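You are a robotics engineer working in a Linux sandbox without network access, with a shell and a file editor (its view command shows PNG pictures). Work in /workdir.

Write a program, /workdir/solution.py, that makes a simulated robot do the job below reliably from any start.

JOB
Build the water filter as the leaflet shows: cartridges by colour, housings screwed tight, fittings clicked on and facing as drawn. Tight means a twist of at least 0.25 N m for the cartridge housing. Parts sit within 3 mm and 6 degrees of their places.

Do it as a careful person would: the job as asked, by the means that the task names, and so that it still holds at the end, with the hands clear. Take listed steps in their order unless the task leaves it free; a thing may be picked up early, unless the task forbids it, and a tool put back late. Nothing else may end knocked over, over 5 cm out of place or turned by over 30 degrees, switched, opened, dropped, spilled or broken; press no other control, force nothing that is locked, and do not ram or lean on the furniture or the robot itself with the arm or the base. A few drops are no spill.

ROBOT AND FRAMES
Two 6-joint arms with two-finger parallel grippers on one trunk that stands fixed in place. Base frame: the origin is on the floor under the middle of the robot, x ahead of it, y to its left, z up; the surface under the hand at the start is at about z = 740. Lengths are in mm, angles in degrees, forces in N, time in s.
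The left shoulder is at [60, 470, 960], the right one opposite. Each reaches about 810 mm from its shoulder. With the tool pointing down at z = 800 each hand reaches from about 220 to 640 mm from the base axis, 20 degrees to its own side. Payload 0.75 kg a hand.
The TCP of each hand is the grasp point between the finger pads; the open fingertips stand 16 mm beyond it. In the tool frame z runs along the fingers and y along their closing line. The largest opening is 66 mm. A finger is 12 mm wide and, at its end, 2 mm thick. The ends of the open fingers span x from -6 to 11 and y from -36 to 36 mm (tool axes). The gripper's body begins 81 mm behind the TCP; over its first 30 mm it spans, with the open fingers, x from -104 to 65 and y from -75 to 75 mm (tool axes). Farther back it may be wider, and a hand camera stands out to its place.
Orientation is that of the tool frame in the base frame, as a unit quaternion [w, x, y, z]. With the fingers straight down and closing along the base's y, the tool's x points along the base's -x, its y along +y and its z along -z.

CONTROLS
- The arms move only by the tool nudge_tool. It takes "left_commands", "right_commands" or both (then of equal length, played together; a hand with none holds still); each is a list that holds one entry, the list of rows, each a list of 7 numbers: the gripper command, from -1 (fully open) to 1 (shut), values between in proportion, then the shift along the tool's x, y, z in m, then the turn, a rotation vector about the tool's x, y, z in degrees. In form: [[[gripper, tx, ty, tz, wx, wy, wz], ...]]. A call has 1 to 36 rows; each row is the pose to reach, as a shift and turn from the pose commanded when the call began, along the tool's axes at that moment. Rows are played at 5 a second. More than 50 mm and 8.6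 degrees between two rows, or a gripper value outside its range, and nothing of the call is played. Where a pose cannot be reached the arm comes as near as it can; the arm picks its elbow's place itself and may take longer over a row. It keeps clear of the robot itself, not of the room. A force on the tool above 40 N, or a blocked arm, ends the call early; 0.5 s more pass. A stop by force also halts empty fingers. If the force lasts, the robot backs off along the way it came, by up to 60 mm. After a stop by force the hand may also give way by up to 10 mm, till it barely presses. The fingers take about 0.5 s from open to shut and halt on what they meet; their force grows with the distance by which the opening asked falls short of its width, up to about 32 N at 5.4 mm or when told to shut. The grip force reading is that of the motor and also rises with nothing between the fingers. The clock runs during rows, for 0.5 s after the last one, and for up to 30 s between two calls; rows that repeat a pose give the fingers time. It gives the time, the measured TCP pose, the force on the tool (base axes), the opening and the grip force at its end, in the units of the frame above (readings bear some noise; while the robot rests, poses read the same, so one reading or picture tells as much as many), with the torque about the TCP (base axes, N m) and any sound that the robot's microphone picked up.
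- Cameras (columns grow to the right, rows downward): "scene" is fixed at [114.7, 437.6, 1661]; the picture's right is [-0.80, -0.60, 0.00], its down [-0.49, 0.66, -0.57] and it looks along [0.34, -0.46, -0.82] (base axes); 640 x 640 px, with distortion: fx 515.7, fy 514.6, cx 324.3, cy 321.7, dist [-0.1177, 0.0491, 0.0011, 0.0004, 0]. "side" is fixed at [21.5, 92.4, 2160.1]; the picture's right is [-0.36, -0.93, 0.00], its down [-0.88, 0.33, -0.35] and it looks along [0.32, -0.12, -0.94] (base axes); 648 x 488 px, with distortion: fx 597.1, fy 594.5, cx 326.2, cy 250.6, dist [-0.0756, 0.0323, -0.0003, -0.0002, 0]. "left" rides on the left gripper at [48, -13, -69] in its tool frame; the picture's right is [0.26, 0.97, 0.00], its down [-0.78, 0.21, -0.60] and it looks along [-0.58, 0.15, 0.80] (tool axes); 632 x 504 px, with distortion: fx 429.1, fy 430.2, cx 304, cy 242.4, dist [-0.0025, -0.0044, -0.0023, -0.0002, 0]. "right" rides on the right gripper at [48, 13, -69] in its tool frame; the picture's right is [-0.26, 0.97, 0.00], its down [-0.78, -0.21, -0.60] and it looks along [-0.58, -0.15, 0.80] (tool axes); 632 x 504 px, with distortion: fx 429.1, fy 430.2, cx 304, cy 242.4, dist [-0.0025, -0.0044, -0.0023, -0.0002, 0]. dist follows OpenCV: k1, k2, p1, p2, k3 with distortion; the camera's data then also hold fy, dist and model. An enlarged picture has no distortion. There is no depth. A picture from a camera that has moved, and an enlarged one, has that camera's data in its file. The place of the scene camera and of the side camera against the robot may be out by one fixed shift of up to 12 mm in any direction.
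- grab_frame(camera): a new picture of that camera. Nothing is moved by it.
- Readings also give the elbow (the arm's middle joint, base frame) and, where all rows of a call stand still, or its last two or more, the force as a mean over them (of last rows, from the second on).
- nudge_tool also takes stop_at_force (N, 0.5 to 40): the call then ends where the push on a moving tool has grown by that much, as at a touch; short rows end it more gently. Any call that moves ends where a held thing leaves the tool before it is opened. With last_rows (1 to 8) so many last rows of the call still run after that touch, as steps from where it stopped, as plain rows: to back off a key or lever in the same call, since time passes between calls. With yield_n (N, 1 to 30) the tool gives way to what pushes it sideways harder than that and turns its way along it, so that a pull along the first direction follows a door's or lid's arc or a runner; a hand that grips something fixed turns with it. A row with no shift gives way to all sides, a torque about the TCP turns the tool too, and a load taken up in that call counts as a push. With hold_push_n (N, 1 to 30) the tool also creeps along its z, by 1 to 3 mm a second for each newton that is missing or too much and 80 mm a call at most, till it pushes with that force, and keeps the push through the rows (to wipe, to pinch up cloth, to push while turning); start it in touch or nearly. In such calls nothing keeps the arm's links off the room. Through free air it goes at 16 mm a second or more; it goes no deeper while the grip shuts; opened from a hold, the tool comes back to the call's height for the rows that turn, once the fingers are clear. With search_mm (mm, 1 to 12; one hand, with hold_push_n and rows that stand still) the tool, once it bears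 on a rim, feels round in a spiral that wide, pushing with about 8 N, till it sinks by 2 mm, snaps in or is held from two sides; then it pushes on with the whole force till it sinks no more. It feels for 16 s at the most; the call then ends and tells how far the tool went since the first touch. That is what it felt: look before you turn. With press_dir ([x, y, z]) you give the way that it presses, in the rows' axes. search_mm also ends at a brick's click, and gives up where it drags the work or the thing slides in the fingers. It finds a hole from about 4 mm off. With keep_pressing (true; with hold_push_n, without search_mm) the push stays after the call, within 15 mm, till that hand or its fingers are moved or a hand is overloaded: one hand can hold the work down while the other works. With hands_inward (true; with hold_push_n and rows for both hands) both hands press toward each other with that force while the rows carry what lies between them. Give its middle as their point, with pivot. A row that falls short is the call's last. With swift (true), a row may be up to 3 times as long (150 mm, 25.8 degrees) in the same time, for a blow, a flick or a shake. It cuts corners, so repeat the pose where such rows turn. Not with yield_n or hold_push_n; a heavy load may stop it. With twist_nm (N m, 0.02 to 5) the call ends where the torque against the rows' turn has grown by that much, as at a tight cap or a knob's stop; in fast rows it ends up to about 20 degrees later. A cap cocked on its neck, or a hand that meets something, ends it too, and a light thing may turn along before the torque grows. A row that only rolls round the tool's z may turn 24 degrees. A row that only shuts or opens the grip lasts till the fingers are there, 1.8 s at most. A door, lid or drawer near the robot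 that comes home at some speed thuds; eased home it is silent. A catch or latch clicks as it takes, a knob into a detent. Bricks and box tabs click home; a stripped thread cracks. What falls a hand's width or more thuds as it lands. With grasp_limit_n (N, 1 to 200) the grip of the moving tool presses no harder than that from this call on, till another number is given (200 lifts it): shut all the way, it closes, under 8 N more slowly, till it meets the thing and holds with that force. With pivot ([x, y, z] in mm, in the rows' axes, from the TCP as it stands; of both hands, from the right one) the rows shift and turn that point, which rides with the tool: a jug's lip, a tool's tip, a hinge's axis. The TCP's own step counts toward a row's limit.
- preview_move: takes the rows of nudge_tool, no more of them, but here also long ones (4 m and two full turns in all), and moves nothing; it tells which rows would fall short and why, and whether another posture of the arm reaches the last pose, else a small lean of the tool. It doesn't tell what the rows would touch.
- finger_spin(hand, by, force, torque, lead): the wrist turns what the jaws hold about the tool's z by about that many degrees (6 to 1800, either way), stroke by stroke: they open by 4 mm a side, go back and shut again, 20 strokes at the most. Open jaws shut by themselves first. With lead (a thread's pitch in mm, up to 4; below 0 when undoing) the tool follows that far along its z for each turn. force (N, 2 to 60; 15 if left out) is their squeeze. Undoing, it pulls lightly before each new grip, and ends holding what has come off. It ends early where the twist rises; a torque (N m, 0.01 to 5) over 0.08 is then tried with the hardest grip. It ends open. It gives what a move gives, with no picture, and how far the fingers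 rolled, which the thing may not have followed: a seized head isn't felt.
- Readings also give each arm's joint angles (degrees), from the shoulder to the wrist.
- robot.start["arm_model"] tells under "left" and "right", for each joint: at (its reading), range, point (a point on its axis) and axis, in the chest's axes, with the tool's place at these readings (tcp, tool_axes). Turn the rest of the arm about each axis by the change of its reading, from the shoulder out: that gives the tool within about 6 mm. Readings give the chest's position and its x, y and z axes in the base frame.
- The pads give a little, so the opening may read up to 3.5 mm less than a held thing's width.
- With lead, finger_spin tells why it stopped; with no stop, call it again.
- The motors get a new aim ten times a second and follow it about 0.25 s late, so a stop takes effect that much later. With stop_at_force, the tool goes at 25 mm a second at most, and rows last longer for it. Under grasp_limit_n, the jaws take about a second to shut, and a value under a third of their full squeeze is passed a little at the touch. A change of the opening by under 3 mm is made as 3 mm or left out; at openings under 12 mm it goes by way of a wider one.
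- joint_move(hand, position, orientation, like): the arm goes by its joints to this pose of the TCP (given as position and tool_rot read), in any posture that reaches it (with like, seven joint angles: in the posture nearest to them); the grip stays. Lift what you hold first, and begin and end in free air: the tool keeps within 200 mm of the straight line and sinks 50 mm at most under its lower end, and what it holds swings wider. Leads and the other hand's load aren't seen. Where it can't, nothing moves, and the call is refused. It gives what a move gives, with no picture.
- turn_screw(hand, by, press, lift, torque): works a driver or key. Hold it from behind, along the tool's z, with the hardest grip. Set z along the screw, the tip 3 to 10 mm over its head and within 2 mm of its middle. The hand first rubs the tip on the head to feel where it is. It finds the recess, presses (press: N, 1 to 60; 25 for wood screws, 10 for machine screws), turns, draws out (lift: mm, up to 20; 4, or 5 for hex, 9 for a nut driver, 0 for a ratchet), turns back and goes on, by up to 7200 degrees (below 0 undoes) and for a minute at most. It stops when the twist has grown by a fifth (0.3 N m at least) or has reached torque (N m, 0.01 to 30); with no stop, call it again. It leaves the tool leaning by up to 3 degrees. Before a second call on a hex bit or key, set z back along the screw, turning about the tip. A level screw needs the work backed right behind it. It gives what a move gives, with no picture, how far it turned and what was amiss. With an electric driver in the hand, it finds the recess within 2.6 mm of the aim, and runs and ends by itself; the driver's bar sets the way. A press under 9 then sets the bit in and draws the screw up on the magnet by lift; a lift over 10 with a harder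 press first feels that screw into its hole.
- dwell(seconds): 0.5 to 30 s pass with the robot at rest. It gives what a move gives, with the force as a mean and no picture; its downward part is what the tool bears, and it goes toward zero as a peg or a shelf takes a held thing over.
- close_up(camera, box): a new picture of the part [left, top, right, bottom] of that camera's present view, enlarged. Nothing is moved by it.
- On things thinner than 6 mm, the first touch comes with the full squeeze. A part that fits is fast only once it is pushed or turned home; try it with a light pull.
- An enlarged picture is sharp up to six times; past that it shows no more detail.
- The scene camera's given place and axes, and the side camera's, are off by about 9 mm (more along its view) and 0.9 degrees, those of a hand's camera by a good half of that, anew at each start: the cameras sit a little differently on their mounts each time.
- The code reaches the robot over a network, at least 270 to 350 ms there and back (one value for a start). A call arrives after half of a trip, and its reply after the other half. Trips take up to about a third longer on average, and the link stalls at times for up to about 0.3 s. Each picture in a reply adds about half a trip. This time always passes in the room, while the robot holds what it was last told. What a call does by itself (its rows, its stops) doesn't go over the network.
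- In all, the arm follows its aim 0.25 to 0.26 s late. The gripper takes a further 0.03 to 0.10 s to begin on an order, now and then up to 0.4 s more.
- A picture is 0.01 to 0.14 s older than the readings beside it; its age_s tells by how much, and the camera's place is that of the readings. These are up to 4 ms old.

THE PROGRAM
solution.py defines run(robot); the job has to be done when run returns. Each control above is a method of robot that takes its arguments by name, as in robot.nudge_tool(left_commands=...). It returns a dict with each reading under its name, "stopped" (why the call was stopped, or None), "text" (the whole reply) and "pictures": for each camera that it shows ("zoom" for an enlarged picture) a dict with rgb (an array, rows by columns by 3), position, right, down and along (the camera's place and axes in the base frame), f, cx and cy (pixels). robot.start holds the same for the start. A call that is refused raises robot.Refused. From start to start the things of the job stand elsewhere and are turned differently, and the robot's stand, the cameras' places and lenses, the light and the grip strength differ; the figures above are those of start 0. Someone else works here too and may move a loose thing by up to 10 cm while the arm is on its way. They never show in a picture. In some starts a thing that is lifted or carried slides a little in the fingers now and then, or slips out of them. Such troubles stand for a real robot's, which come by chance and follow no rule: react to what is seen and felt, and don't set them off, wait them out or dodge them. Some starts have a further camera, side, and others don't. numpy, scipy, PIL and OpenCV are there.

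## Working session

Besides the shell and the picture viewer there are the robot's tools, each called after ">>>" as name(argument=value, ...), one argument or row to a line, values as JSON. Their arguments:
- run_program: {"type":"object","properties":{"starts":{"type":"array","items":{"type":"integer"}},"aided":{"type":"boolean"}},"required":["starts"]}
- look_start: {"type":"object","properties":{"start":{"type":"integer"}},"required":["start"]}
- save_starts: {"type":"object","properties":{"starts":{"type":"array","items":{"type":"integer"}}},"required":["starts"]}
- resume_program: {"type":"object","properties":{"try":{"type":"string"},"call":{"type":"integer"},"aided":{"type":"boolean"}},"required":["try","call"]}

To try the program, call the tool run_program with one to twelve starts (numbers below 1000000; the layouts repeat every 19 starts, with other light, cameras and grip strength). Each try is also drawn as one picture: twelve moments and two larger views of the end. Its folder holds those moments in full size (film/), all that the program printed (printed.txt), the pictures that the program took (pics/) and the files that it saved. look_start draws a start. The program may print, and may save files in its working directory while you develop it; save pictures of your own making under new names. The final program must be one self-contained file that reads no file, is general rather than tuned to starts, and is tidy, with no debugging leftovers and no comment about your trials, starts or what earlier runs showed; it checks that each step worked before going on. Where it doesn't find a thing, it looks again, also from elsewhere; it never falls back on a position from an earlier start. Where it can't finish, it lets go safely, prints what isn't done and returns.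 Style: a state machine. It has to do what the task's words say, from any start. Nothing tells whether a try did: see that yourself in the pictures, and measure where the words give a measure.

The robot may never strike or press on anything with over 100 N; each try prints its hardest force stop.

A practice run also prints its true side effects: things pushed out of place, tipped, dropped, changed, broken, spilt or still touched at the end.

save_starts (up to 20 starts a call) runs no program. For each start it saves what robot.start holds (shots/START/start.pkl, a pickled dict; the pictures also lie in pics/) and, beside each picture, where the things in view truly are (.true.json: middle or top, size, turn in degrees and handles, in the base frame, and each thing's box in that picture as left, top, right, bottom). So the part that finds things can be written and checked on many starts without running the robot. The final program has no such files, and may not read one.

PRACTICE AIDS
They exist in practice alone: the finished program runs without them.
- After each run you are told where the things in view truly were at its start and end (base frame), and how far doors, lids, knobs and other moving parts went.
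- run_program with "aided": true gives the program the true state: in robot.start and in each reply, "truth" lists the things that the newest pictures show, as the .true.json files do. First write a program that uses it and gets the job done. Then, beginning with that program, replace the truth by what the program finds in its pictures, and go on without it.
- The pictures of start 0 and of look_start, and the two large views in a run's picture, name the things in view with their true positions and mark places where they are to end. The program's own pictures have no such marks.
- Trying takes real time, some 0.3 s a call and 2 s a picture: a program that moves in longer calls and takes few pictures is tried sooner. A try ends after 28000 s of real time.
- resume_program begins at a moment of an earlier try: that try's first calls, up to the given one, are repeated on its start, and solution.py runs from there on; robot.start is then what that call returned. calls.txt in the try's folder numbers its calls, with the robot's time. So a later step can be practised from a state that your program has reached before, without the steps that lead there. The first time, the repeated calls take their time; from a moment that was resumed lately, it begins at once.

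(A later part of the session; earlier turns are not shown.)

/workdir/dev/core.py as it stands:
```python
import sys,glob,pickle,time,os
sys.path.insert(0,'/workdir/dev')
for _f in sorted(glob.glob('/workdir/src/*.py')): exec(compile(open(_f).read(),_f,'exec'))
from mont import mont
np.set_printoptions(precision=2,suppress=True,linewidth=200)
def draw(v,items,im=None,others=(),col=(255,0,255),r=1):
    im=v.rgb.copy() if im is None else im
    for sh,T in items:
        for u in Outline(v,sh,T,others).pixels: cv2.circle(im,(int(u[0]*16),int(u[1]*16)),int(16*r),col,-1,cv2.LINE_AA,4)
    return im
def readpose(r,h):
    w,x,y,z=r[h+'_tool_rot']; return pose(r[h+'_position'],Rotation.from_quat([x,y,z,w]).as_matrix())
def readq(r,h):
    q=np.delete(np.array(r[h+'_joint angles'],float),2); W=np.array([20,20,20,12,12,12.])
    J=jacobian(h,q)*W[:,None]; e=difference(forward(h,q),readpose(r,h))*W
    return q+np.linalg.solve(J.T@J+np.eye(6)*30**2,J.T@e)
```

```bash
cd /workdir; cat src/f_arm.py src/g_calibration.py
```

```text
# ---------------------------------------------------------------- the arms

ERROR_SPREAD = np.array([2.0] * 6 + [4.0] * 3 + [0.5] * 3 + [4.0] * 3 + [0.3] * 3)
JOINT_STIFFNESS = np.array([43, 265, 227, 78, 37, 10.4])
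RUN_UP = np.array([0.2, 0.6, 0.7, 0.4, 0.5, 0.4])


class Mishap(Exception):
    """Something did not go as planned."""


def slack(hand, q):
    """Middle and half width of the band in which each joint rests beside its aim."""
    T, elbow, wrist, axes = chain(hand, q)
    reach = (np.array([elbow, wrist, T[:3, 3]]) - SHOULDER[hand])[:, :2] @ unit((wrist - SHOULDER[hand])[:2])
    shoulder = max(reach @ [1.1e-3, 1.55e-3, 1.0e-3], 0.4)
    forearm = (reach - reach[0]) @ [0, 1.55e-3, 1.0e-3]
    roll, pitch = axes[3:5] @ np.cross(Z, T[:3, 2])
    middle = np.array([0, 0.15 + 0.93 * shoulder, 0.36 * forearm, 0.44 * roll, 0.06 + 0.24 * pitch, 0])
    return middle, np.array([0.15, 0.3 + 0.61 * shoulder, 0.45, 0.12, 0.2, 0.13])


def stride(hand, a, b, pace):
    """How many rows a move of the joints takes, at so many mm to the row."""
    T = forward(hand, np.linspace(a, b, 9))
    steps = difference(T[:-1], T[1:]) * 8
    return max(norm(steps[:, :3]).max() / pace, norm(steps[:, 3:]).max() / 7.5, abs(b - a).max() / 9)


class Arm:
    """One arm: its readings, the errors of these readings, and moves that allow for its friction."""

    def __init__(self, rig, hand):
        self.rig, self.hand = rig, hand
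        self.errors = np.zeros(18)
        self.grip = -1.0
        self.read(rig.robot.start)
        self.aim, self.doubt = self.q, 1.0
        self.mount = inverse(forward(hand, self.q)) @ View(rig.robot.start["pictures"][hand]).given

    def read(self, reply):
        """Takes the joint angles, sharpened by the finer reading of the pose."""
        w, x, y, z = reply[self.hand + "_tool_rot"]
        T = pose(reply[self.hand + "_position"], Rotation.from_quat([x, y, z, w]).as_matrix())
        q = np.delete(np.array(reply[self.hand + "_joint angles"], float), 2)
        weight = np.array([20, 20, 20, 12, 12, 12.0])
        J = jacobian(self.hand, q) * weight[:, None]
        miss = difference(forward(self.hand, q), T) * weight
        self.q = q + np.linalg.solve(J.T @ J + 900 * np.eye(6), J.T @ miss)
        self.width = reply[self.hand + "_grip_width"]
        self.force = np.array(reply[self.hand + "_contact_force"])
        self.torque = np.array(reply[self.hand + "_ft_torque"])

    def stand(self, errors):
        return moved(np.eye(4), errors[12:], SHOULDER[self.hand])

    def tool_at(self, q, errors=None):
        errors = self.errors if errors is None else errors
        return self.stand(errors) @ forward(self.hand, q + errors[:6])

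    def lens(self, errors=None):
        """The pose of the hand's camera in the tool frame."""
        return moved(self.mount, (self.errors if errors is None else errors)[6:12], self.mount[:3, 3])

    def camera_at(self, q):
        return self.tool_at(q) @ self.lens()

    def joints(self, T):
        """The joint readings at which the tool truly has these poses."""
        return joints_for(self.hand, inverse(self.stand(self.errors)) @ T) - self.errors[:6]

    @property
    def tool(self):
        return self.tool_at(self.q)

    @property
    def shape(self):
        return hand_shape(self.hand, round(self.width))

    def look(self, at=None, radius=None):
        """A picture from the hand's camera, enlarged about a point if one is given."""
        view = self.rig.picture(self.hand, self.camera_at(self.q), at, radius)
        view.arm, view.q, view.pose = self, self.q, self.camera_at(self.q)
        view.screens = [(fingers_shape(round(self.width)), self.tool)]
        return view

    def send(self, aims, **options):
        """Plays joint aims as rows; a stop on the way is a mishap."""
        for first in range(0, len(aims), 36):
            part = np.array(aims[first:first + 36])
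            steps = inverse(forward(self.hand, self.aim)) @ forward(self.hand, part)
            rows = np.c_[np.full(len(part), self.grip), steps[:, :3, 3] / 1000, rot_vector(steps)]
            reply = self.rig.call("nudge_tool", **{self.hand + "_commands": [rows.tolist()]}, **options)
            self.aim = part[-1]
            if reply["stopped"] or "out of reach" in reply["text"]:
                self.aim, self.doubt = self.q - slack(self.hand, self.q)[0], 8.0
                raise Mishap(reply["stopped"] or "the arm fell short")

    def follow(self, path, pace=35.0, push=None, free=True, **options):
        """Goes through joint readings, each aim set past the friction; push is a force on top of that."""
        if not (joint_margin(np.array(path)) > -4).all():
            raise Mishap("a pose is out of reach")
        middle, half = slack(self.hand, self.q)
        side = np.clip((self.aim + middle - self.q) / half, -1, 1)
        aims, last = [self.aim], self.q

        def head_for(q):
            middle, half = slack(self.hand, q)
            aim = q - middle + half * side
            if push is not None:
                aim += push @ jacobian(self.hand, q)[:3] / 1000 / np.radians(np.radians(JOINT_STIFFNESS))
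            count = max(stride(self.hand, aims[-1], aim, 42 if push is None else 14), stride(self.hand, last, q, pace))
            aims.extend(np.linspace(aims[-1], aim, int(count) + 2)[1:])

        for index, q in enumerate(path):
            moving = abs(q - last) > 0.05
            side = np.where(moving, np.sign(q - last), side)
            if index == 0:
                head_for(last)
            head_for(q)
            last = q
        self.doubt += 0.08 + min(abs(last - self.q).max() / 40, 1)
        self.send(aims[1:] + aims[-1:], **options)
        if free and push is None:
            middle, half = slack(self.hand, self.q)
            found = (self.aim + middle - self.q) / half
            self.doubt /= 1 + self.doubt
            self.aim = self.aim + self.doubt * half * (np.where(moving, side, np.clip(found, -1, 1)) - found)

    def line(self, T, step=8.0):
        """Joint readings along the straight way to a tool pose."""
        start = self.tool
        way = difference(start, T)
        count = int(max(norm(way[:3]) / step, norm(way[3:]) / 5)) + 1
        return self.joints(np.array([moved(start, way * k / count, start[:3, 3]) for k in range(1, count + 1)]))

    def glide(self, T, step=8.0, **options):
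        self.follow(self.line(T, step), **options)

    def settle(self, T, point=TIP, within=(0.9, 1.5), way=-Z, tries=4):
        """Brings a point of the tool within (level, height) of a pose. Each try takes the same run-up,
        so that every joint ends on a known side of its friction."""
        goal = self.joints(T)
        run_up = self.joints(shifted(T, -5 * way)) - goal
        run_up = np.where(run_up < 0, -1, 1) * np.maximum(abs(run_up), RUN_UP)
        for _ in range(tries):
            miss = difference(self.tool, T, point)
            if norm(miss[:2]) < within[0] and abs(miss[2]) < within[1] and norm(miss[3:]) < 0.9:
                return
            self.follow([*self.line(self.tool_at(goal + run_up)), goal])
        if norm(difference(self.tool, T, point)[:3]) > 6:
            raise Mishap("the hand is held up")

    def relax(self):
        """Takes the aim back to where friction alone holds the joints."""
        middle, half = slack(self.hand, self.q)
        aim = self.q - middle + np.clip(self.aim + middle - self.q, -half, half) / 2
        self.send(np.linspace(self.aim, aim, int(stride(self.hand, self.aim, aim, 42)) + 2)[1:])

    def seek(self):
        """Lets the robot feel round for a hole under the load. Only a stop tells where that leaves the aim,
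        so a seek in vain is followed by a light touch."""
        down = -forward(self.hand, self.aim)[2, :3]
        with suppress(Mishap):
            self.send([self.aim] * 6, hold_push_n=6, search_mm=4, press_dir=down.tolist())
            self.send([joints_for(self.hand, shifted(forward(self.hand, self.aim), -Z * depth)) for depth in (3, 6, 9)],
                      stop_at_force=0.5)
            self.aim, self.doubt = self.q, 8.0

    def jaws(self, width, limit=200.0, rows=3):
        self.grip = float(np.clip(1 - 2 * width / OPEN, -1, 1))
        self.send([self.aim] * rows, grasp_limit_n=limit)


class Rig:
    """The robot, with both arms kept up to date by every reply."""

    def __init__(self, robot):
        self.robot, self.clicked = robot, False
        self.arms = {hand: Arm(self, hand) for hand in HANDS}
        self.cameras = {name: View(picture) for name, picture in robot.start["pictures"].items()}

    def call(self, control, **arguments):
        try:
            reply = getattr(self.robot, control)(**arguments)
        except self.robot.Refused as refusal:
            raise Mishap(f"a call was refused: {refusal}") from refusal
        self.clicked |= "snap" in reply["text"] or "click" in reply["text"]
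        for arm in self.arms.values():
            if arm.hand + "_position" in reply:
                arm.read(reply)
        return reply

    def picture(self, camera, T, at=None, radius=None):
        """A new picture of a camera that has pose T: whole, or the part round a point."""
        whole = self.cameras[camera]
        whole.pose = T
        if at is not None:
            half = whole.size / whole.size.min() * max(radius * whole.scale(at), whole.size.min() / 12)
            if half[0] < 0.42 * whole.size[0]:
                middle = np.clip(whole.pixels(at), half, whole.size - half)
                box = np.r_[middle - half, middle + half].round().astype(int).tolist()
                return View(self.call("close_up", camera=camera, box=box)["pictures"]["zoom"])
        return View(self.call("grab_frame", camera=camera)["pictures"][camera])


# ---------------------------------------------------------------- calibration

def viewpoints(arm, target, distances, tilts):
    """Joint readings at which the hand's camera sees a point just beyond the fingertips."""
    lens = arm.lens()
    sight = lens[:3, :3] @ unit([0, -0.25, 1])
    tilt, azimuth, roll, distance = (a.ravel() for a in np.meshgrid(
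        tilts, np.arange(0, 360, 30), np.arange(0, 360, 30), distances))
    R = about(2, azimuth) @ about(1, 180 - tilt) @ about(2, roll) @ align(sight, Z)
    q = arm.joints(pose(target - R @ lens[:3, 3] - (R @ sight) * distance[:, None], R))
    return q[joint_margin(q) > 6]


def solve_errors(arms, sights, base):
    """Fits the errors of the arms and the base's place to sights: {view: (base as seen, weight)}."""
    groups = []
    for hand in HANDS:
        views = [view for view in sights if view.arm is arms[hand]]
        if views:
            groups.append((arms[hand], views, np.array([view.q for view in views]),
                           *map(np.array, zip(*(sights[view] for view in views)))))

    def placed(x):
        return moved(base, np.r_[x[-3:-1], 0, 0, 0, x[-1]], base[:3, 3])

    def residuals(x):
        errors = dict(zip(HANDS, x[:36].reshape(2, 18)))
        rows = [x[:36] / np.tile(ERROR_SPREAD, 2), x[36:] / 30]
        for arm, _, q, seen, weight in groups:
            cameras = arm.tool_at(q, errors[arm.hand]) @ arm.lens(errors[arm.hand])
            rows.append((weight @ difference(cameras @ seen, placed(x), SHAPES["base"].centre)[..., None]).ravel())
        return np.concatenate(rows)

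    start = np.r_[arms["left"].errors, arms["right"].errors, 0, 0, 0]
    result = least_squares(residuals, start, loss="soft_l1", f_scale=2.5, max_nfev=12)
    for hand, errors in zip(HANDS, result.x[:36].reshape(2, 18)):
        arms[hand].errors = errors
    views = [view for group in groups for view in group[1]]
    return placed(result.x), dict(zip(views, norm(result.fun[39:].reshape(-1, 6))))


def sight_base(view, base, reach):
    """The base as one view shows it and the weight of that sight, or None."""
    shape = SHAPES["base"]
    view.pose = view.arm.camera_at(view.q)
    starts = [T for _, T in search([view], shape, base, reach, np.arange(-8, 9, 2))] if reach else [base]
    fit = best(fit_pose([view], shape, T, np.full(6, 0.02), reach=8) for T in starts)
    fit = fit_pose([view], shape, fit.pose, np.full(6, 0.001))
    if fit.quality < 0.62 or fit.seen < 0.25:
        return None
    spread = np.linalg.inv(fit.information + 1e-4 * np.eye(6)) + np.diag([0.25] * 3 + [0.08] * 3) ** 2
    return inverse(view.pose) @ fit.pose, np.linalg.cholesky(np.linalg.inv(spread)).T


def spot_base(views):
    """The rough pose of the base, from the first view that shows it clearly, or None."""
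    shape, fits = SHAPES["base"], []
    for view in views:
        for score, T in Overhead([view]).candidates("base", 0, 3):
            if score > 0.2:
                fit = fit_pose([view], shape, search([view], shape, T, 15, range(-6, 7, 2))[0][1], np.full(6, 0.02), reach=8)
                if fit.seen > 0.6 and fit.quality > 0.6:
                    fits.append(fit)
        if any(fit.quality > 0.76 for fit in fits):
            break
    return levelled(best(fits).pose, TABLE) if fits else None


def calibrate(arms, views, base):
    """Finds the errors of the arms from their views of the base; returns its pose and the good views."""
    shown = {view: len(Outline(view, SHAPES["base"], base)) for view in views}
    sights = {}
    for view in sorted(views, key=shown.get, reverse=True):
        known = sum(other.arm is view.arm for other in sights)
        sight = shown[view] > 100 and sight_base(view, base, 70 if known < 3 else 25)
        if sight:
            sights[view] = sight
            base, _ = solve_errors(arms, sights, base)
    for limit in (12, 7):
        sights = {view: sight for view in views if (sight := sight_base(view, base, 0))}
        if not sights:
            break
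        base, misses = solve_errors(arms, sights, base)
        sights = {view: sight for view, sight in sights.items() if misses[view] < limit}
        base, _ = solve_errors(arms, sights, base)
    for view in views:
        view.pose = view.arm.camera_at(view.q)
        view.screens = [(view.screens[0][0], view.arm.tool_at(view.q))]
    return base, list(sights)
```

```bash
cd /workdir; cat src/h_world.py src/i_planner.py
```

```text
# ---------------------------------------------------------------- what is where

KIT = ["base", "leaflet", "rack", "seal", "housing", "plug", "cap", "gauge", "strainer", "resin", "carbon",
       "sediment", "elbow", "faucet", "stand", "collar"]
FIXTURES = {"base", "leaflet", "rack", "stand"}
FLOORS = {"seal": (0, 24), "faucet": (0, 7)}
STANDING = np.array([0.01, 0.01, 2, 8, 8, 0.01])
LYING = np.array([0.01, 0.01, 0.1, 0.03, 0.03, 0.01])


def judge(views, kind, T, others, reach=0.0, turns=(0,)):
    """Fits a resting thing in the views that show it best; its quality is the mean of their own fits."""
    shape = SHAPES[kind]
    stiffness = STANDING if abs(T[2, 2]) > 0.99 else LYING
    centre = apply(T, shape.centre)
    views = [view for view in views if view.inside(view.pixels(centre), -shape.size * view.scale(centre) / 2)]
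    outlines = [Outline(view, shape, T, others) for view in views]
    worth = [len(o) ** 2 / o.whole * np.sqrt(o.view.scale(centre)) for o in outlines]
    views = [views[i] for i in np.argsort(worth)[::-1][:4] if worth[i] > 0.3 * max(worth)]
    if views and reach:
        T = search(views, shape, T, reach, turns, others, 1)[0][1]
    fit = fit_pose(views, shape, T, stiffness, others, reach=6, rounds=5)
    if fit.quality > 0.15:
        fit = fit_pose(views, shape, fit.pose, stiffness, others, anchor=T, rounds=4)
        fits = [fit_pose([view], shape, fit.pose, np.full(6, 0.3), others, reach=3, rounds=3) for view in views]
        fit.seen = sum(own.seen for own in fits)
        fit.quality = sum(own.quality * own.seen for own in fits) / (fit.seen + 0.1)
    return fit


def rocked(views, kind, fit, others):
    """A poor fit of a lying thing tried again with the thing tipped a little: it may rest on something."""
    if fit.pose[2, 2] > 0.9 or not 0.35 < fit.quality < 0.75:
        return fit
    shape = SHAPES[kind]
    tipped = [moved(fit.pose, np.r_[0, 0, 0, axis * 9], apply(fit.pose, shape.centre)) for axis in round_z(*range(0, 360, 60))]
    other = best(judge(views, kind, shifted(T, Z * (TABLE - apply(T, shape.cloud)[:, 2].min())), others, 5) for T in tipped)
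    return other if other.quality > fit.quality + 0.03 else fit


class Thing:
    """A thing of the kit; it has no pose while it is lost or held, and a seat once it is mounted."""

    def __init__(self, kind):
        self.kind, self.shape = kind, SHAPES[kind]
        self.pose = self.seat = None
        self.travel = 0.0

    @property
    def centre(self):
        return apply(self.pose, self.shape.centre)


class World:
    """The things on the table, as far as they are known."""

    def __init__(self):
        self.things = [Thing(kind) for kind in KIT for _ in range(COUNTS.get(kind, 1))]
        self.base = self.things[0]
        self.inland = None

    @property
    def surveyed(self):
        return self.inland is not None

    def of(self, kind):
        return [thing for thing in self.things if thing.kind == kind]

    def known(self, *but):
        return [thing for thing in self.things if thing.pose is not None and thing not in but]

    def loose(self, *but):
        return [thing for thing in self.known(*but) if not thing.seat and thing.kind not in FIXTURES]

    def missing(self):
        return {thing for thing in self.things if thing.pose is None}

    def others(self, *but):
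        return [(thing.shape, thing.pose) for thing in self.known(*but)]

    def move_base(self, T):
        self.base.pose = levelled(T, TABLE)
        for thing in self.known():
            if thing.seat:
                thing.pose = thing.seat.pose(self.base.pose)

    def overlaps(self, shape, T):
        points = apply(T, shape.marks[::3, :3])
        return any((other.distance(apply(inverse(P), points)) < -1).mean() > 0.12 for other, P in self.others()
                   if norm(apply(P, other.centre) - apply(T, shape.centre)) < other.size + shape.size)

    def covers(self, thing):
        """The loose things that lie on a thing."""
        points = apply(thing.pose, thing.shape.cloud)
        return [other for other in self.loose(thing) if other.centre[2] > thing.centre[2] - 6
                and other.shape.hides(apply(inverse(other.pose), points),
                                      apply(inverse(other.pose), thing.centre + Z * 1e5), 0).any()]

    def locate_base(self, views):
        """Follows the base if it has been pushed."""
        fit = judge(views, "base", self.base.pose, self.others(self.base), 12, range(-4, 5, 2))
        if fit.seen > 0.3:
            base = fit.pose if fit.quality > 0.5 else spot_base(views)
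            if base is not None and norm(difference(self.base.pose, base) * [1, 1, 0, 0, 0, 3]) > 1.5:
                self.move_base(base)

    def review(self, views):
        """Brings the loose things up to date; one that is not in its place is lost."""
        for thing in self.loose():
            fit = judge(views, thing.kind, thing.pose, self.others(thing))
            if fit.seen > 0.7:
                thing.pose = fit.pose if fit.quality > 0.45 else None

    def find(self, views, anywhere=False, least=0.48):
        """Looks over the table for things that have no pose; with anywhere, also on the base and the rack."""
        overhead = Overhead(views)
        if not self.surveyed:
            self.inland = overhead.table(self.base.pose[:3, 3])
        explained = set(self.of("rack") + self.of("faucet") + [self.base] * anywhere)
        for kind in KIT:
            wanted = [thing for thing in self.of(kind) if thing.pose is None]
            if wanted:
                for thing in set(self.known()) - explained:
                    overhead.explain(thing.shape, thing.pose)
                    explained.add(thing)
                for fit in self.sightings(overhead, kind, len(wanted), anywhere):
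                    if wanted and fit.quality > least and not self.overlaps(SHAPES[kind], fit.pose):
                        wanted.pop().pose = rocked(views, kind, fit, self.others()).pose

    def sightings(self, overhead, kind, count, anywhere):
        """Fits of a kind of thing at its likeliest places, best first."""
        free = PLACES[..., 0] > self.base.pose[0, 3] + 100 if kind == "leaflet" else self.inland > 20
        floors = [(TABLE + height, free) for height in FLOORS.get(kind, (0,))]
        for host, height in ((self.base, DECK), (self.of("rack")[0], 16)):
            if anywhere and kind not in FIXTURES and host.pose is not None:
                level = np.dstack([PLACES, np.full(free.shape, TABLE + 8)])
                floors.append((TABLE + height, host.shape.distance(apply(inverse(host.pose), level)) < 0))
        rests = [1, 2] if kind == "faucet" else range(len(RESTS[kind]))
        reach, turns, more = (18, range(-15, 16, 5), 9) if kind == "faucet" else (0, (), 5)
        guesses = [guess for rest in rests for floor, where in floors
                   for guess in overhead.candidates(kind, rest, more + count, where, floor)]
        guesses = [(score, T) for score, T in guesses if score > 0.15 and not self.overlaps(SHAPES[kind], T)]
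        guesses.sort(key=lambda guess: -guess[0])
        fits = [(score, judge(overhead.views, kind, T, self.others(), reach, turns))
                for score, T in guesses[:5 * more] if score > 0.4 * guesses[0][0]]
        fits.sort(key=lambda pair: -pair[1].quality - 0.3 * pair[0] - 0.08 * (pair[1].pose[2, 2] > 0.99))
        return [fit for _, fit in fits]


class Terrain:
    """Height maps of the things and the robot's deck, widened by four margins; beside the table may be walls."""

    def __init__(self, world, *but, more=()):
        height = np.full(np.multiply(PLACES.shape[:2], 2), 0 if world.surveyed else 130, np.float32)
        for shape, T in [*world.others(*but), *more]:
            points = apply(T, shape.cloud)
            rows, columns = cells(np.array([points.min(0) - 2, points.max(0) + 4]), 2)
            patch = height[slice(*rows), slice(*columns)]
            if patch.size:
                places = (np.moveaxis(np.indices(patch.shape), 0, -1) + [rows[0], columns[0]]) * CELL / 2 + CORNER
                places = np.c_[places.reshape(-1, 2), np.full(patch.size, TABLE)]
                into = inverse(T)
                top = shape.crossing(apply(into, places), apply(into, places.mean(0) + Z * 1e5), 0) * 1e5
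                np.maximum(patch, top.reshape(patch.shape), out=patch, casting="unsafe")
        along = world.inland[60:120].any(0) if world.surveyed else abs(PLACES[0, :, 1]) < 640
        beside = cv2.dilate(np.uint8(along)[None], np.ones((1, 19)))[0] == 0
        height[np.repeat(PLACES[:, 0, 0] < 188, 2)] = 110
        height[:, np.repeat(beside, 2)] = 900
        self.maps = TABLE + np.array([cv2.dilate(height, cv2.getStructuringElement(cv2.MORPH_ELLIPSE, (size, size)))
                                      for size in (3, 5, 11, 21)])
        self.room = cv2.distanceTransform(np.uint8(height == 0), cv2.DIST_L2, 5) * CELL / 2

    def gap(self, points, margin):
        """How far points are above the map of a margin."""
        return points[..., 2] - self.maps[(margin, *cells(points, 2))]


# ---------------------------------------------------------------- planning

BACK = 45.0
BULGES = np.array([[-104, 0, -120], [68, 0, -85], [0, 76, -85], [0, -76, -85]])


# Where a thing may be gripped: point, closing lines, width, depth on the pads, cost.
SITES = {
    **{name: [((0, 0, 73), [Y], 36, 6, 0), ((0, 0, 46), [Y], 36, 6, 0.6)] for name in STATIONS},
    "housing": [((0, 0, 100), [Y], 55, 6, 0), ((0, 0, 58), [Y], 50.5, 6, 0.3), ((0, 0, 58), [Y], 50.5, 12, 0.9),
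                ((0, 0, 8), [Y], 55.4, 8, 0.7)],
    "seal": [((0, 24.8, 2.3), [Y], 6, 10.5, 0), ((0, 24.8, 2.3), [Y], 6, 13.5, 1.5)],
    "plug": [((0, 0, 15.5), [Y], 22.8, 12.5, 0), ((0, 0, 17), [Y], 22.8, 13, 0.5)],
    "strainer": [((0, 0, 18), [Y], 19.6, 12.5, 0), ((0, 0, 19.5), [Y], 19.6, 13, 0.5)],
    "cap": [((0, 0, 14), [Y], 29, 9, 0)],
    "collar": [((0, 0, 5.5), [Y], 35.6, 12.5, 0), ((0, 0, 7), [Y], 35.6, 13, 0.5)],
    "gauge": [((0, 0, 45), [X], 42, 10.5, 0), ((0, 0, 47), [Y], 16.2, 8, 0), ((0, 0, 10), round_z(), 26, 10, 0.6),
              ((0, 0, 45), round_y(-50, -35, -18, 18, 35, 50), 42, 11.5, 0.5)],
    "elbow": [((0, 0, 29), round_z(60, 75, 90, 105, 120), 31, 8, 0), ((-8, 0, 33.8), [X], 47.3, 12.5, 0.8),
              ((0, 0, 13), round_z(), 31, 10, 0.4), ((0, 0, 22), [Z], 44, 10, 0.8)],
    "faucet": [((0, 0, 52), round_z(), 10.8, 11.5, 0.1), ((0, 0, 80), round_z(), 10.8, 12, 0.2),
               ((0, 0, 17), round_z(), 32, 9, 0), ((33, 0, 123.6), [Z], 10.8, 12.5, 2.5)],
}
STOPOVER_RESTS = {"housing": [0, 1], "gauge": [0, 1], "elbow": [0, 1, 2], "faucet": [1, 2], "strainer": [0, 1],
                  **{name: [0, 1] for name in STATIONS}}


@lru_cache(None)
def hand_cloud(hand, opening):
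    """Points on a hand, and for each the margin that it has to keep."""
    solids = hand_shape(hand, opening).solids
    points = np.vstack([solid.surface(7.0 if index < 2 else 18.0) for index, solid in enumerate(solids)])
    points = points[(points[:, 2] > -25) | (np.arange(len(points)) % 3 == 0) | (points[:, 2] < -74)]
    points = np.random.default_rng(0).permutation(points).astype(np.float32)
    return points, (points[:, 2] < -25).astype(int)


@lru_cache(None)
def grasps(kind):
    """Tool poses in the frame of a thing that the open hand can enter, with width, opening and cost."""
    found = []
    for point, lines, width, depth, cost in SITES[kind]:
        opening = min(round(width) + (8 if kind == "seal" else 12), OPEN)
        points = hand_shape("left", opening).cloud
        points = np.vstack([points[points[:, 2] > -130] - Z * back for back in (0, 12, 25)])
        shut = fingers_shape(round(width) + 4).cloud
        for line, slant, flip in product(lines, range(-180, 180, 5 if kind in ROUND else 10), (0, 180)):
            R = align(Y, line) @ about(1, 180 + slant) @ about(2, flip)
            T = pose(point - R @ [TIP[0], 0, depth], R)
            if SHAPES[kind].distance(apply(T, shut)).min() > 0.5 and SHAPES[kind].distance(apply(T, points)).min() > 2.5:
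                found.append((T, width, opening, cost))
    return tuple(map(np.array, zip(*found)))


def clearance_cost(hand, tools, opening, terrain):
    """The cost of the hand's nearness to things at these poses; infinite where it would touch."""
    points, margins = hand_cloud(hand, opening)
    cost = np.zeros(len(tools))
    for part in (slice(0, 40), slice(40, None)):
        for index in np.array_split(np.flatnonzero(cost < np.inf), len(tools) // 2000 + 1):
            at = apply(tools[index].astype(np.float32), points[part])
            for wider, (least, price) in enumerate((((-2.6, 3), np.inf), ((0.5, 7), 1.2), ((1.5, 14), 0.4))):
                near = (terrain.gap(at, margins[part] + wider) < np.take(least, margins[part])).any(1)
                cost[index[near]] = np.maximum(cost[index[near]], price)
                index, at = index[~near], at[~near]
    return cost


def forearm_gap(hand, q, terrain):
    """How far the forearm stays above the things."""
    _, elbow, wrist, _ = chain(hand, q)
    return terrain.gap(np.linspace(wrist, elbow, 10)[1:7], 3).min(0) - 40


def posture_cost(arm, tools):
    """The cost of the arm's posture at these poses; infinite where it has none."""
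    q = arm.joints(tools)
    lean = angle(tools[..., :3, 2], -Z)
    gaze = angle(tools[..., :3, :3] @ arm.mount[:3, 2], -Z)
    cost = ((lean / 50) ** 2 + (np.maximum(gaze - 60, 0) / 35) ** 2 + (tools[..., 2, 1] / 0.45) ** 2
            + (np.maximum(62 - q[..., 2], 0) / 20) ** 2
            + (np.maximum(28 - q[..., 4], 0) / 12) ** 2 + (np.maximum(12 - joint_margin(q), 0) / 8) ** 2)
    cramped = norm(apply(tools, BULGES) - SHOULDER[arm.hand]).min(-1) < 115
    return np.where((joint_margin(q) > 1.5) & (lean < 95) & ~cramped, cost, np.inf)


def tool_cost(arm, tools, opening, lift, terrain):
    """The cost of working at these poses, coming along the tool and leaving upward or the other way round."""
    cost = posture_cost(arm, tools)
    index = np.flatnonzero(cost < np.inf)
    behind = tools[index] @ pose(-Z * BACK)
    reached = np.minimum(joint_margin(arm.joints(behind)), joint_margin(arm.joints(shifted(tools[index], Z * lift))))
    cost[index[(reached < 0.5) | (forearm_gap(arm.hand, arm.joints(tools[index]), terrain) < 0)]] = np.inf
    for back in (0, BACK):
        index = np.flatnonzero(cost < np.inf)
        cost[index] += clearance_cost(arm.hand, tools[index] @ pose(-Z * back), opening, terrain)
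    return cost


class Places:
    """Places for a thing, each with the poses that are as good as one another there."""

    def __init__(self, poses, travel=0.0, host=None, cost=0.0):
        self.poses, self.travel, self.host, self.cost = np.array(poses), travel, host, cost

    def costs(self, arm, holds, openings, terrain):
        """The cost of each place, pose and hold."""
        cost = np.full((*self.poses.shape[:2], len(holds)), np.inf)
        tilts = (self.poses[0, :, None] @ holds)[..., 2, :3]
        level = ((abs(tilts[..., 1]) < 0.66) & (tilts[..., 2] < 0.1)).any(0)
        for opening in set(openings[level]):
            index = np.flatnonzero(level & (openings == opening))
            tools = self.poses[:, :, None] @ holds[index]
            cost[..., index] = tool_cost(arm, tools.reshape(-1, 4, 4), opening, self.travel + 25,
                                         terrain).reshape(tools.shape[:3])
        return cost


def equivalents(kind, T, step=10):
    """The poses that look like T: a round thing may be turned about its axis."""
    if kind not in ROUND:
        return T[None]
    if abs(T[2, 2]) > 0.9:
        return T @ pose(R=about(2, np.arange(0, 360, step)))
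    across = unit(np.cross(Z, T[:3, 2]))
    return pose(T[:3, 3], np.c_[np.cross(across, T[:3, 2]), across, T[:3, 2]] @ about(2, np.arange(-40, 41, 10)))


def stopovers(world, thing, terrain, away_from=None):
    """Places on the table, or on the stand, where a thing can wait."""
    kind, turns = thing.kind, pose(R=about(2, np.arange(0, 360, 30)))
    room = np.minimum(terrain.room[::2, ::2], world.inland - 25)
    room[(PLACES[..., 0] < 280) | (np.min([norm(PLACES - at[:2]) for at in SHOULDER.values()], 0) > 620)] = 0
    if away_from is not None:
        room[norm(PLACES - away_from[:2]) < 190] = 0
    spots = []
    while room.max() > 25 and len(spots) < 70:
        spots.append(PLACES[np.unravel_index(room.argmax(), room.shape)])
        room[norm(PLACES - spots[-1]) < 35 + 0.1 * abs(spots[-1][1])] = 0
    spots = pose(np.c_[np.reshape(spots, (-1, 2)), np.full(len(spots), TABLE)])
    found = []
    for index in STOPOVER_RESTS.get(kind, [0]):
        poses = shifted(spots[:, None] @ turns @ RESTS[kind][index], Z * 3 * (kind == "seal"))
        points = apply(poses, thing.shape.cloud[::3])
        free = (terrain.room[cells(points, 2)] > 12).all(-1) & (world.inland[cells(points)] > 30).all(-1)
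        if kind in ROUND and index == 0:
            poses = [equivalents(kind, T, 20) for T in poses[free.all(1), 0]]
        else:
            poses = poses[free][:, None]
        if len(poses):
            found.append(Places(poses, cost=0.5 * (index > 0)))
    stand = world.of("stand")[0]
    if kind == "faucet" and stand.pose is not None:
        found.append(Places((levelled(stand.pose, TABLE + 10.4) @ turns)[:, None], 14.3, stand, 1.5))
    return found


class Transfer:
    """One move of a thing: the arm, the hold, the pose it is taken at, and where it goes."""

    def __init__(self, arm, hold, width, opening, source, places, poses):
        self.arm, self.hold, self.width, self.opening = arm, hold, width, opening
        self.source, self.places, self.poses = source, places, poses


def refuge(arm, world, thing, hold, width, opening):
    """The transfer that puts a held thing down where that is easiest, or None."""
    terrain, options = Terrain(world), []
    for places in stopovers(world, thing, terrain):
        for rise in (0, 8):
            cost = Places(shifted(places.poses, Z * rise), places.travel).costs(arm, hold[None], np.array([opening]), terrain)
            cost = cost.min((1, 2)) + places.cost + rise
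            options.append((cost.min(), places, shifted(places.poses[cost.argmin()], Z * rise)))
    cost, places, poses = min(options, key=lambda option: option[0], default=(np.inf, None, None))
    return Transfer(arm, hold, width, opening, None, places, poses) if cost < np.inf else None


def pick_cost(arms, thing, terrain):
    """The cost of taking a thing with each of its equivalent poses, each arm and each hold."""
    holds, _, openings, _ = grasps(thing.kind)
    source = Places([equivalents(thing.kind, thing.pose)], thing.travel)
    return np.stack([source.costs(arm, holds, openings, terrain)[0] for arm in arms], 1)


def plan(arms, world, thing, goal, terrain, ahead=None, away_from=None):
    """The first transfer of the cheapest chain that brings a thing to the goal, or None. Given the
    terrain that lies ahead, the thing is only brought to where it can wait for that time."""
    holds, widths, openings, own = grasps(thing.kind)

    def step(places):
        costs = [places.costs(arm, holds, openings, ahead or terrain).min(1) for arm in arms]
        return np.stack(costs, 1) + places.cost + own

    first = pick_cost(arms, thing, terrain)
    if first.min() == np.inf:
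        return None
    stops, onward = [goal], step(goal)
    if ahead or (first.min(0) + onward).min() > 4.5:
        stops += stopovers(world, thing, ahead or terrain, away_from)
        steps = np.concatenate([onward, *map(step, stops[1:])])
        rest = np.r_[0, np.full(len(steps) - 1, np.inf)]
        for _ in range(3):
            rest = np.minimum(rest, 3 + (steps + (steps + rest[:, None, None]).min(0)).min((1, 2)))
        rest[0] = np.inf if ahead else 0
        onward = steps + rest[:, None, None]
    total = first.min(0) + onward
    if total.min() == np.inf:
        return None
    place, hand, hold = np.unravel_index(total.argmin(), total.shape)
    places, poses = [(places, poses) for places in stops for poses in places.poses][place]
    source = equivalents(thing.kind, thing.pose)[first[:, hand, hold].argmin()]
    transfer = Transfer(arms[hand], holds[hold], widths[hold], openings[hold], source, places, poses)
    transfer.cost = total.min()
    return transfer
```

```bash
cd /workdir; cat dev/h.py; cat dev/lg.sh; cat dev/lk.py
```

```text
# ---- dev harness
import pickle, os, time, json, sys, traceback
np.set_printoptions(precision=1,suppress=True,linewidth=220,legacy='1.25')
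CFG=json.load(open('/workdir/dev/cfg.json')); CFG.update(CFG.get(os.getcwd().split('start')[-1],{}))
LOGF=open('log.txt','a'); DEV={'n':0,'t':0,'p':0,'last':None}
def log(*a): print(f"{DEV['n']:4d} {DEV['t']:5.0f}",*a,file=LOGF,flush=True)
def overlay(v,items,name,others=()):
    im=v.rgb.copy()
    for (sh,T),col in zip(items,((255,0,255),(0,255,255),(255,255,0))):
        for u in Outline(v,sh,T,others).pixels: cv2.circle(im,(int(u[0]*16),int(u[1]*16)),14,col,-1,cv2.LINE_AA,4)
    cv2.imwrite(f"p{DEV['n']:04d}{name}.jpg",im[...,::-1],[cv2.IMWRITE_JPEG_QUALITY,88])
class Counted:
    def __init__(s,robot): s.r=robot; s.start=robot.start; s.Refused=robot.Refused
    def __getattr__(s,k):
        def f(**a):
            r=getattr(s.r,k)(**a); DEV['n']+=1; DEV['t']=r.get('time',DEV['t'])
            if 'truth' in r and r['truth']: DEV['truth']=r['truth']
            if 'left_position' in r:
                DEV['last']=r
                extra=[l[:200] for l in r['text'].split('\n') if (not l.startswith(('left','right','time','chest','truth','stop')) or 'reach' in l) and l.strip()]
                if k=='nudge_tool' and (extra or r['stopped']): log('   !!',r['stopped'] or '',*extra)
            return r
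        return f
def snapshot(job):
    w=job.worker; W=job.world
    return dict(n=DEV['n'],t=DEV['t'],arms=[{k:v for k,v in a.__dict__.items() if k!='rig'} for a in w.arms],arm=w.arms.index(w.arm),
        cams={k:dict(rgb=v.rgb,f=v.focal[0],fy=v.focal[1],cx=v.middle[0],cy=v.middle[1],dist=v.lens,position=v.eye,right=v.pose[:3,0],down=v.pose[:3,1],along=v.pose[:3,2]) for k,v in w.rig.cameras.items() if k in HANDS} if not DEV.get('cams') else DEV['cams'],
        things=[(t.pose,t.travel,(t.seat.kind,t.seat.local,t.seat.thing is t) if t.seat else None) for t in W.things],inland=W.inland,base0=DEV.get('base0'),kinds=[s.kind for s in job.seats],last=getattr(job,'last_place',None))
def restore(robot,d):
    job=Job.__new__(Job); w=Worker.__new__(Worker); rig=Rig.__new__(Rig); rig.robot=robot; rig.clicked=False; rig.cameras={k:View(p) for k,p in d['cams'].items()}; rig.arms={}
    for a in d['arms']:
        arm=rig.arms[a['hand']]=Arm.__new__(Arm); arm.__dict__=dict({'doubt':3.0},**a,rig=rig)
    R=Rig; globals()['Rig']=lambda robot: rig
    job.__init__(robot); globals()['Rig']=R
    job.worker.arm=job.worker.arms[d['arm']]; W=job.world; W.inland=d['inland']; DEV.update(n=d['n'],t=d['t'],base0=d['base0']); job.last_place=d['last']
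    job.seats=leaflet(d['base0'])
    for t,(P,tr,k) in zip(W.things,d['things']):
        t.pose,t.travel=P,tr
        if k is not None: t.seat=min((s for s in job.seats if s.kind==k[0]),key=lambda s:norm(s.local[:3,3]-k[1][:3,3])); t.seat.thing=t if len(k)<3 or k[2] else None
    return job
def patch(cls,name):
    def deco(f):
        old=getattr(cls,name)
        def new(self,*a,**k): return f(old,self,*a,**k)
        new.__name__=name; setattr(cls,name,new)
    return deco
_best=best; _fit=fit_pose; _judge=judge; LAST={}
def fit_pose(*a,**k):
    f=_fit(*a,**k); LAST.setdefault('fits',[]).append(f); return f
def judge(*a,**k):
    f=_judge(*a,**k); LAST.setdefault('judged',[]).append(f); return f
def top(key):
    fs=LAST.pop(key,[]); return (_best(fs),len(fs)) if fs else (Fit(np.eye(4)),0)
FR=[]; LOOKS=[]
@patch(Arm,'send')
def _(old,s,aims,**o):
    a0,q0=s.aim.copy(),s.q.copy(); ok=False
    try: old(s,aims,**o); ok=True
    finally: FR.append((s.hand,DEV['n'],DEV['t'],a0,np.array(aims),q0,s.q.copy(),ok,s.force,s.torque))
@patch(Arm,'look')
def _(old,s,*a):
    LAST.clear(); LAST['view']=v=old(s,*a); w=DEV.get('worker')
    if w and w.world.surveyed: LOOKS.append(dict(n=DEV['n'],hand=s.hand,pose=v.pose,tool=s.tool,width=s.width,jpg=cv2.imencode('.jpg',v.rgb[...,::-1],[cv2.IMWRITE_JPEG_QUALITY,97])[1],focal=v.focal,middle=v.middle,lens=v.lens,things=[(t.kind,t.pose) for t in w.world.things],load=(w.load.kind,w.load_pose) if w.load else None))
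    return v
@patch(Worker,'observe')
def _(old,s,thing,T):
    try: return old(s,thing,T)
    finally:
        f,n=top('judged'); log(f'  observe {thing.kind} q{f.quality:.2f} s{f.seen:.2f} n{n}',difference(T,f.pose,thing.shape.centre)); overlay(LAST['view'],[(thing.shape,f.pose)],'obs_'+thing.kind)
@patch(Worker,'regard_load')
def _(old,s,view):
    P=s.load_pose; LAST.pop('fits',0)
    try: return old(s,view)
    finally:
        q=LAST['fits'][0].quality; f,n=top('fits'); log(f'  load {s.load.kind} q{q:.2f}'+(f'/{f.quality:.2f}' if n>1 else ''),f's{f.seen:.2f}',difference(P,s.load_pose),'w',s.arm.width); overlay(view,[(s.load.shape,s.load_pose)],'look_'+s.load.kind)
@patch(Worker,'regard_host')
def _(old,s,view,host):
    P=host.pose; LAST.pop('fits',0)
    try: return old(s,view,host)
    finally:
        f,n=top('fits'); log(f'  host {host.kind} q{f.quality:.2f} s{f.seen:.2f} n{n}',difference(P,f.pose))
        if s.load: overlay(view,[(s.load.shape,s.load_pose),(host.shape,f.pose)],'look_'+s.load.kind,s.world.others(host)+[(s.load.shape,s.load_pose)])
@patch(Worker,'line_up')
def _(old,s,host,local):
    T=old(s,host,local); log('  rel',difference(T,s.load_pose)); return T
@patch(Worker,'bring')
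def _(old,s,T,shift,*a):
    n=DEV['n']; old(s,T,shift,*a); log('  bring',shift,'miss',difference(shifted(T,shift),s.load_pose),'n',DEV['n']-n)
@patch(Worker,'lower')
def _(old,s,T,h,force=0.0):
    try: old(s,T,h,force)
    finally: log(f'  lower {h:.1f} F{force}',difference(T,s.load_pose),'F',s.arm.force,'w',s.arm.width)
@patch(Arm,'jaws')
def _(old,s,w,*a,**k):
    T=s.tool; old(s,w,*a,**k); log(f'  jaws {w} -> {s.width}',difference(T,s.tool,TIP)[:3])
@patch(Worker,'push_home')
def _(old,s,T,F):
    r=old(s,T,F)
    if CFG.get('probe'):
        a=s.arm; a.relax(); H=a.tool; c=s.load_pose[:3,3]
        for d in (8,-8,0):
            a.glide(moved(H,np.r_[0,0,0,0,0,d],c),free=False); log('   twist',d,difference(H,a.tool)[3:],a.torque*100); s.regard_load(a.look())
        a.glide(H,push=Z*5); log('   pull',difference(H,a.tool)[:3],a.force); a.glide(H,free=False)
    return r
@patch(Worker,'turn')
def _(old,s,tools,pace,tw):
    n=len(tw); r=old(s,tools,pace,tw); log('  turn',r,(np.array(tw[n:])*100).round().astype(int),'F',s.arm.force,'lean',angle(tools[0,:3,2],-Z).round(),tools[0,:3,3],s.arm.tool[:3,3]-tools[0,:3,3]); return r
@patch(Arm,'seek')
def _(old,s):
    T=s.tool; old(s); log('  SEEK',difference(T,s.tool)[:3])
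@patch(Worker,'poise_seal')
def _(old,s,local):
    n=DEV['n']; old(s,local); log('  poised',difference(s.world.base.pose@local,s.load_pose),DEV['n']-n,s.arm.force)
@patch(Worker,'inspect')
def _(old,s,views,thing,T,rel):
    f,ok=old(s,views,thing,T,rel); log(f'  check {thing.kind} {ok} q{f.quality:.2f} s{f.seen:.2f}',difference(T,f.pose)); overlay(views[-1],[(thing.shape,f.pose)],'chk_'+thing.kind,s.world.others(thing)); return f,ok
@patch(World,'locate_base')
def _(old,s,views):
    T=s.base.pose; LAST.pop('judged',0); old(s,views); f,n=top('judged'); log(f'  locate q{f.quality:.2f} s{f.seen:.2f}',difference(T,f.pose),'moved' if s.base.pose is not T else '')
@patch(Job,'pick')
def _(old,s):
    t=s.transfer; log(f"TRANSFER {s.thing.kind} {t.arm.hand} from",s.thing.centre.round(),f'tilt {angle(s.thing.pose[:3,2],Z):.0f} lean {angle((t.source@t.hold)[:3,2],-Z):.0f} w {t.width} ->','SEAT' if t.places is s.goal else 'STAND' if t.places.host else 'table',t.poses[0,:3,3].round(),f'tilt {angle(t.poses[0,:3,2],Z):.0f} lean {angle((t.poses[0]@t.hold)[:3,2],-Z):.0f} cost {t.cost:.1f}')
    return old(s)
def pack(v): return dict(pose=v.pose,screens=[(round(v.arm.width),v.screens[0][1])],hand=v.arm.hand,q=v.q,jpg=cv2.imencode('.jpg',v.rgb[...,::-1],[cv2.IMWRITE_JPEG_QUALITY,97])[1],focal=v.focal,middle=v.middle,lens=v.lens)
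@patch(World,'find')
def _(old,s,views,*a):
    pickle.dump(dict(views=[pack(v) for v in views],things=[(t.kind,t.pose) for t in s.things],inland=s.inland,args=a),open(f"find{DEV['n']:04d}.pkl",'wb'))
    miss=[t for t in s.things if t.pose is None]; old(s,views,*a)
    if len(miss)<10: log('  find',[(t.kind,None if t.pose is None else t.centre.round().tolist()) for t in miss])
@patch(Job,'survey')
def _(old,s):
    r=old(s); DEV['base0']=s.world.base.pose
    log('found',[(t.kind,None if t.pose is None else t.centre.round().tolist()) for t in s.world.things]); [log(a.hand,a.errors) for a in s.worker.arms]; return r
def run(robot):
    robot=Counted(robot); log(os.getcwd())
    if CFG.get('resume'):
        job=restore(robot,pickle.load(open(CFG['resume'],'rb'))); job.survey=job.choose
    else: job=Job(robot)
    DEV['worker']=job.worker
    for name in [n for n in 'survey search choose pick carry set_down mount tighten check recover finish press release locate'.split() if hasattr(job,n)]:
        def wrapped(f=getattr(job,name),name=name):
            if name=='choose':
                if CFG.get('kinds'): job.seats=[s for s in job.seats if s.kind in CFG['kinds'] or s.thing]
                pickle.dump(snapshot(job),open(f"c{DEV['n']:04d}.pkl",'wb'))
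                if sum(bool(s.thing) for s in job.seats)>=CFG.get('seats',99) or DEV.get('mis',0)>=CFG.get('mishaps',99): return None
            t0=time.process_time()
            if name=='tighten': log('TIGHTEN')
            if name in ('search','recover','press'): log(name.upper())
            try: return f()
            except Mishap as m: log('MISHAP',name,m); DEV['mis']=DEV.get('mis',0)+1; raise
            finally:
                if time.process_time()-t0>5: log('  cpu',name,round(time.process_time()-t0))
        setattr(job,name,wrapped)
    if CFG.get('resume'): job.survey=job.choose
    try: job.run()
    except Exception: log(traceback.format_exc()); print(traceback.format_exc()[-300:])
    pickle.dump(FR,open('fr.pkl','wb')); pickle.dump(LOOKS,open('looks.pkl','wb'))
    log('END seated',sum(bool(s.thing) for s in job.seats),'mishaps',DEV.get('mis',0)); print('seated',sum(bool(s.thing) for s in job.seats),'of',len(job.seats),'calls',DEV['n'])
#!/bin/bash
# lg.sh RUN FROM TO [grep -v pattern]
awk -v a=$2 -v b=$3 '$1>=a && $1<=b' /workdir/runs/$1*/log.txt | sed 's/  */ /g;s/\[ /[/g;s/ \]/]/g;s/-0\. /0 /g;s/-0\.\]/0]/g' | grep -v "${4:-cpu}" | cut -d' ' -f2,4- | cut -c1-210
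from core import *
def looks(run):
    out={}
    for L in pickle.load(open(glob.glob(f'/workdir/runs/{run}*/looks.pkl')[0],'rb')):
        T=L['pose']; v=View(dict(rgb=cv2.imdecode(L['jpg'],1)[...,::-1],f=L['focal'][0],fy=L['focal'][1],cx=L['middle'][0],cy=L['middle'][1],dist=L['lens'],position=T[:3,3],right=T[:3,0],down=T[:3,1],along=T[:3,2]))
        v.screens=[(fingers_shape(round(L['width'])),L['tool'])]; v.L=L; out[L['n']]=v
    return out
def ckpt(run,n):
    d=pickle.load(open(glob.glob(f'/workdir/runs/{run}*/c{n:04d}.pkl')[0],'rb')); arms={}
    for a in d['arms']:
        arm=arms[a['hand']]=Arm.__new__(Arm); arm.__dict__=dict(a)
    W=World(); W.inland=d['inland']; seats=leaflet(d['base0'])
    for t,(P,tr,k) in zip(W.things,d['things']):
        t.pose,t.travel=P,tr
        if k is not None: t.seat=min((s for s in seats if s.kind==k[0]),key=lambda s:norm(s.local[:3,3]-k[1][:3,3])); t.seat.thing=t
    return arms,W,seats
def touching(run,c,n):
    arms,W,_=ckpt(run,c)
    for h,k,t,a0,aims,q0,q,ok,F,M in pickle.load(open(glob.glob(f'/workdir/runs/{run}*/fr.pkl')[0],'rb')):
        if k==n:
            T=arms[h].tool_at(q); P=np.vstack([s.surface(4.) for s in hand_shape(h,60).solids]); Q=apply(T,P); print('tcp',T[:3,3],'z',T[:3,2],'x',T[:3,0])
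            print('table',(Q[:,2].min()-TABLE).round(1),P[Q[:,2].argmin()])
            for th in W.known():
                d=th.shape.distance(apply(inverse(th.pose),Q))
                if d.min()<25: print(th.kind,d.min().round(1),'tool pt',P[d.argmin()].round(),'world',Q[d.argmin()].round())
            return T,W
def finds(run,n=None):
    f=sorted(glob.glob(f'/workdir/runs/{run}*/find*.pkl'))[0] if n is None else glob.glob(f'/workdir/runs/{run}*/find{n:04d}.pkl')[0]
    d=pickle.load(open(f,'rb')); views=[]
    for L in d['views']:
        T=L['pose']; v=View(dict(rgb=cv2.imdecode(L['jpg'],1)[...,::-1],f=L['focal'][0],fy=L['focal'][1],cx=L['middle'][0],cy=L['middle'][1],dist=L['lens'],position=T[:3,3],right=T[:3,0],down=T[:3,1],along=T[:3,2]))
        v.screens=[(fingers_shape(w),P) for w,P in L['screens']]; views.append(v)
    W=World(); W.inland=d['inland']
    for t,(k,P) in zip(W.things,d['things']): t.pose=P
    return views,W,d['args']
```

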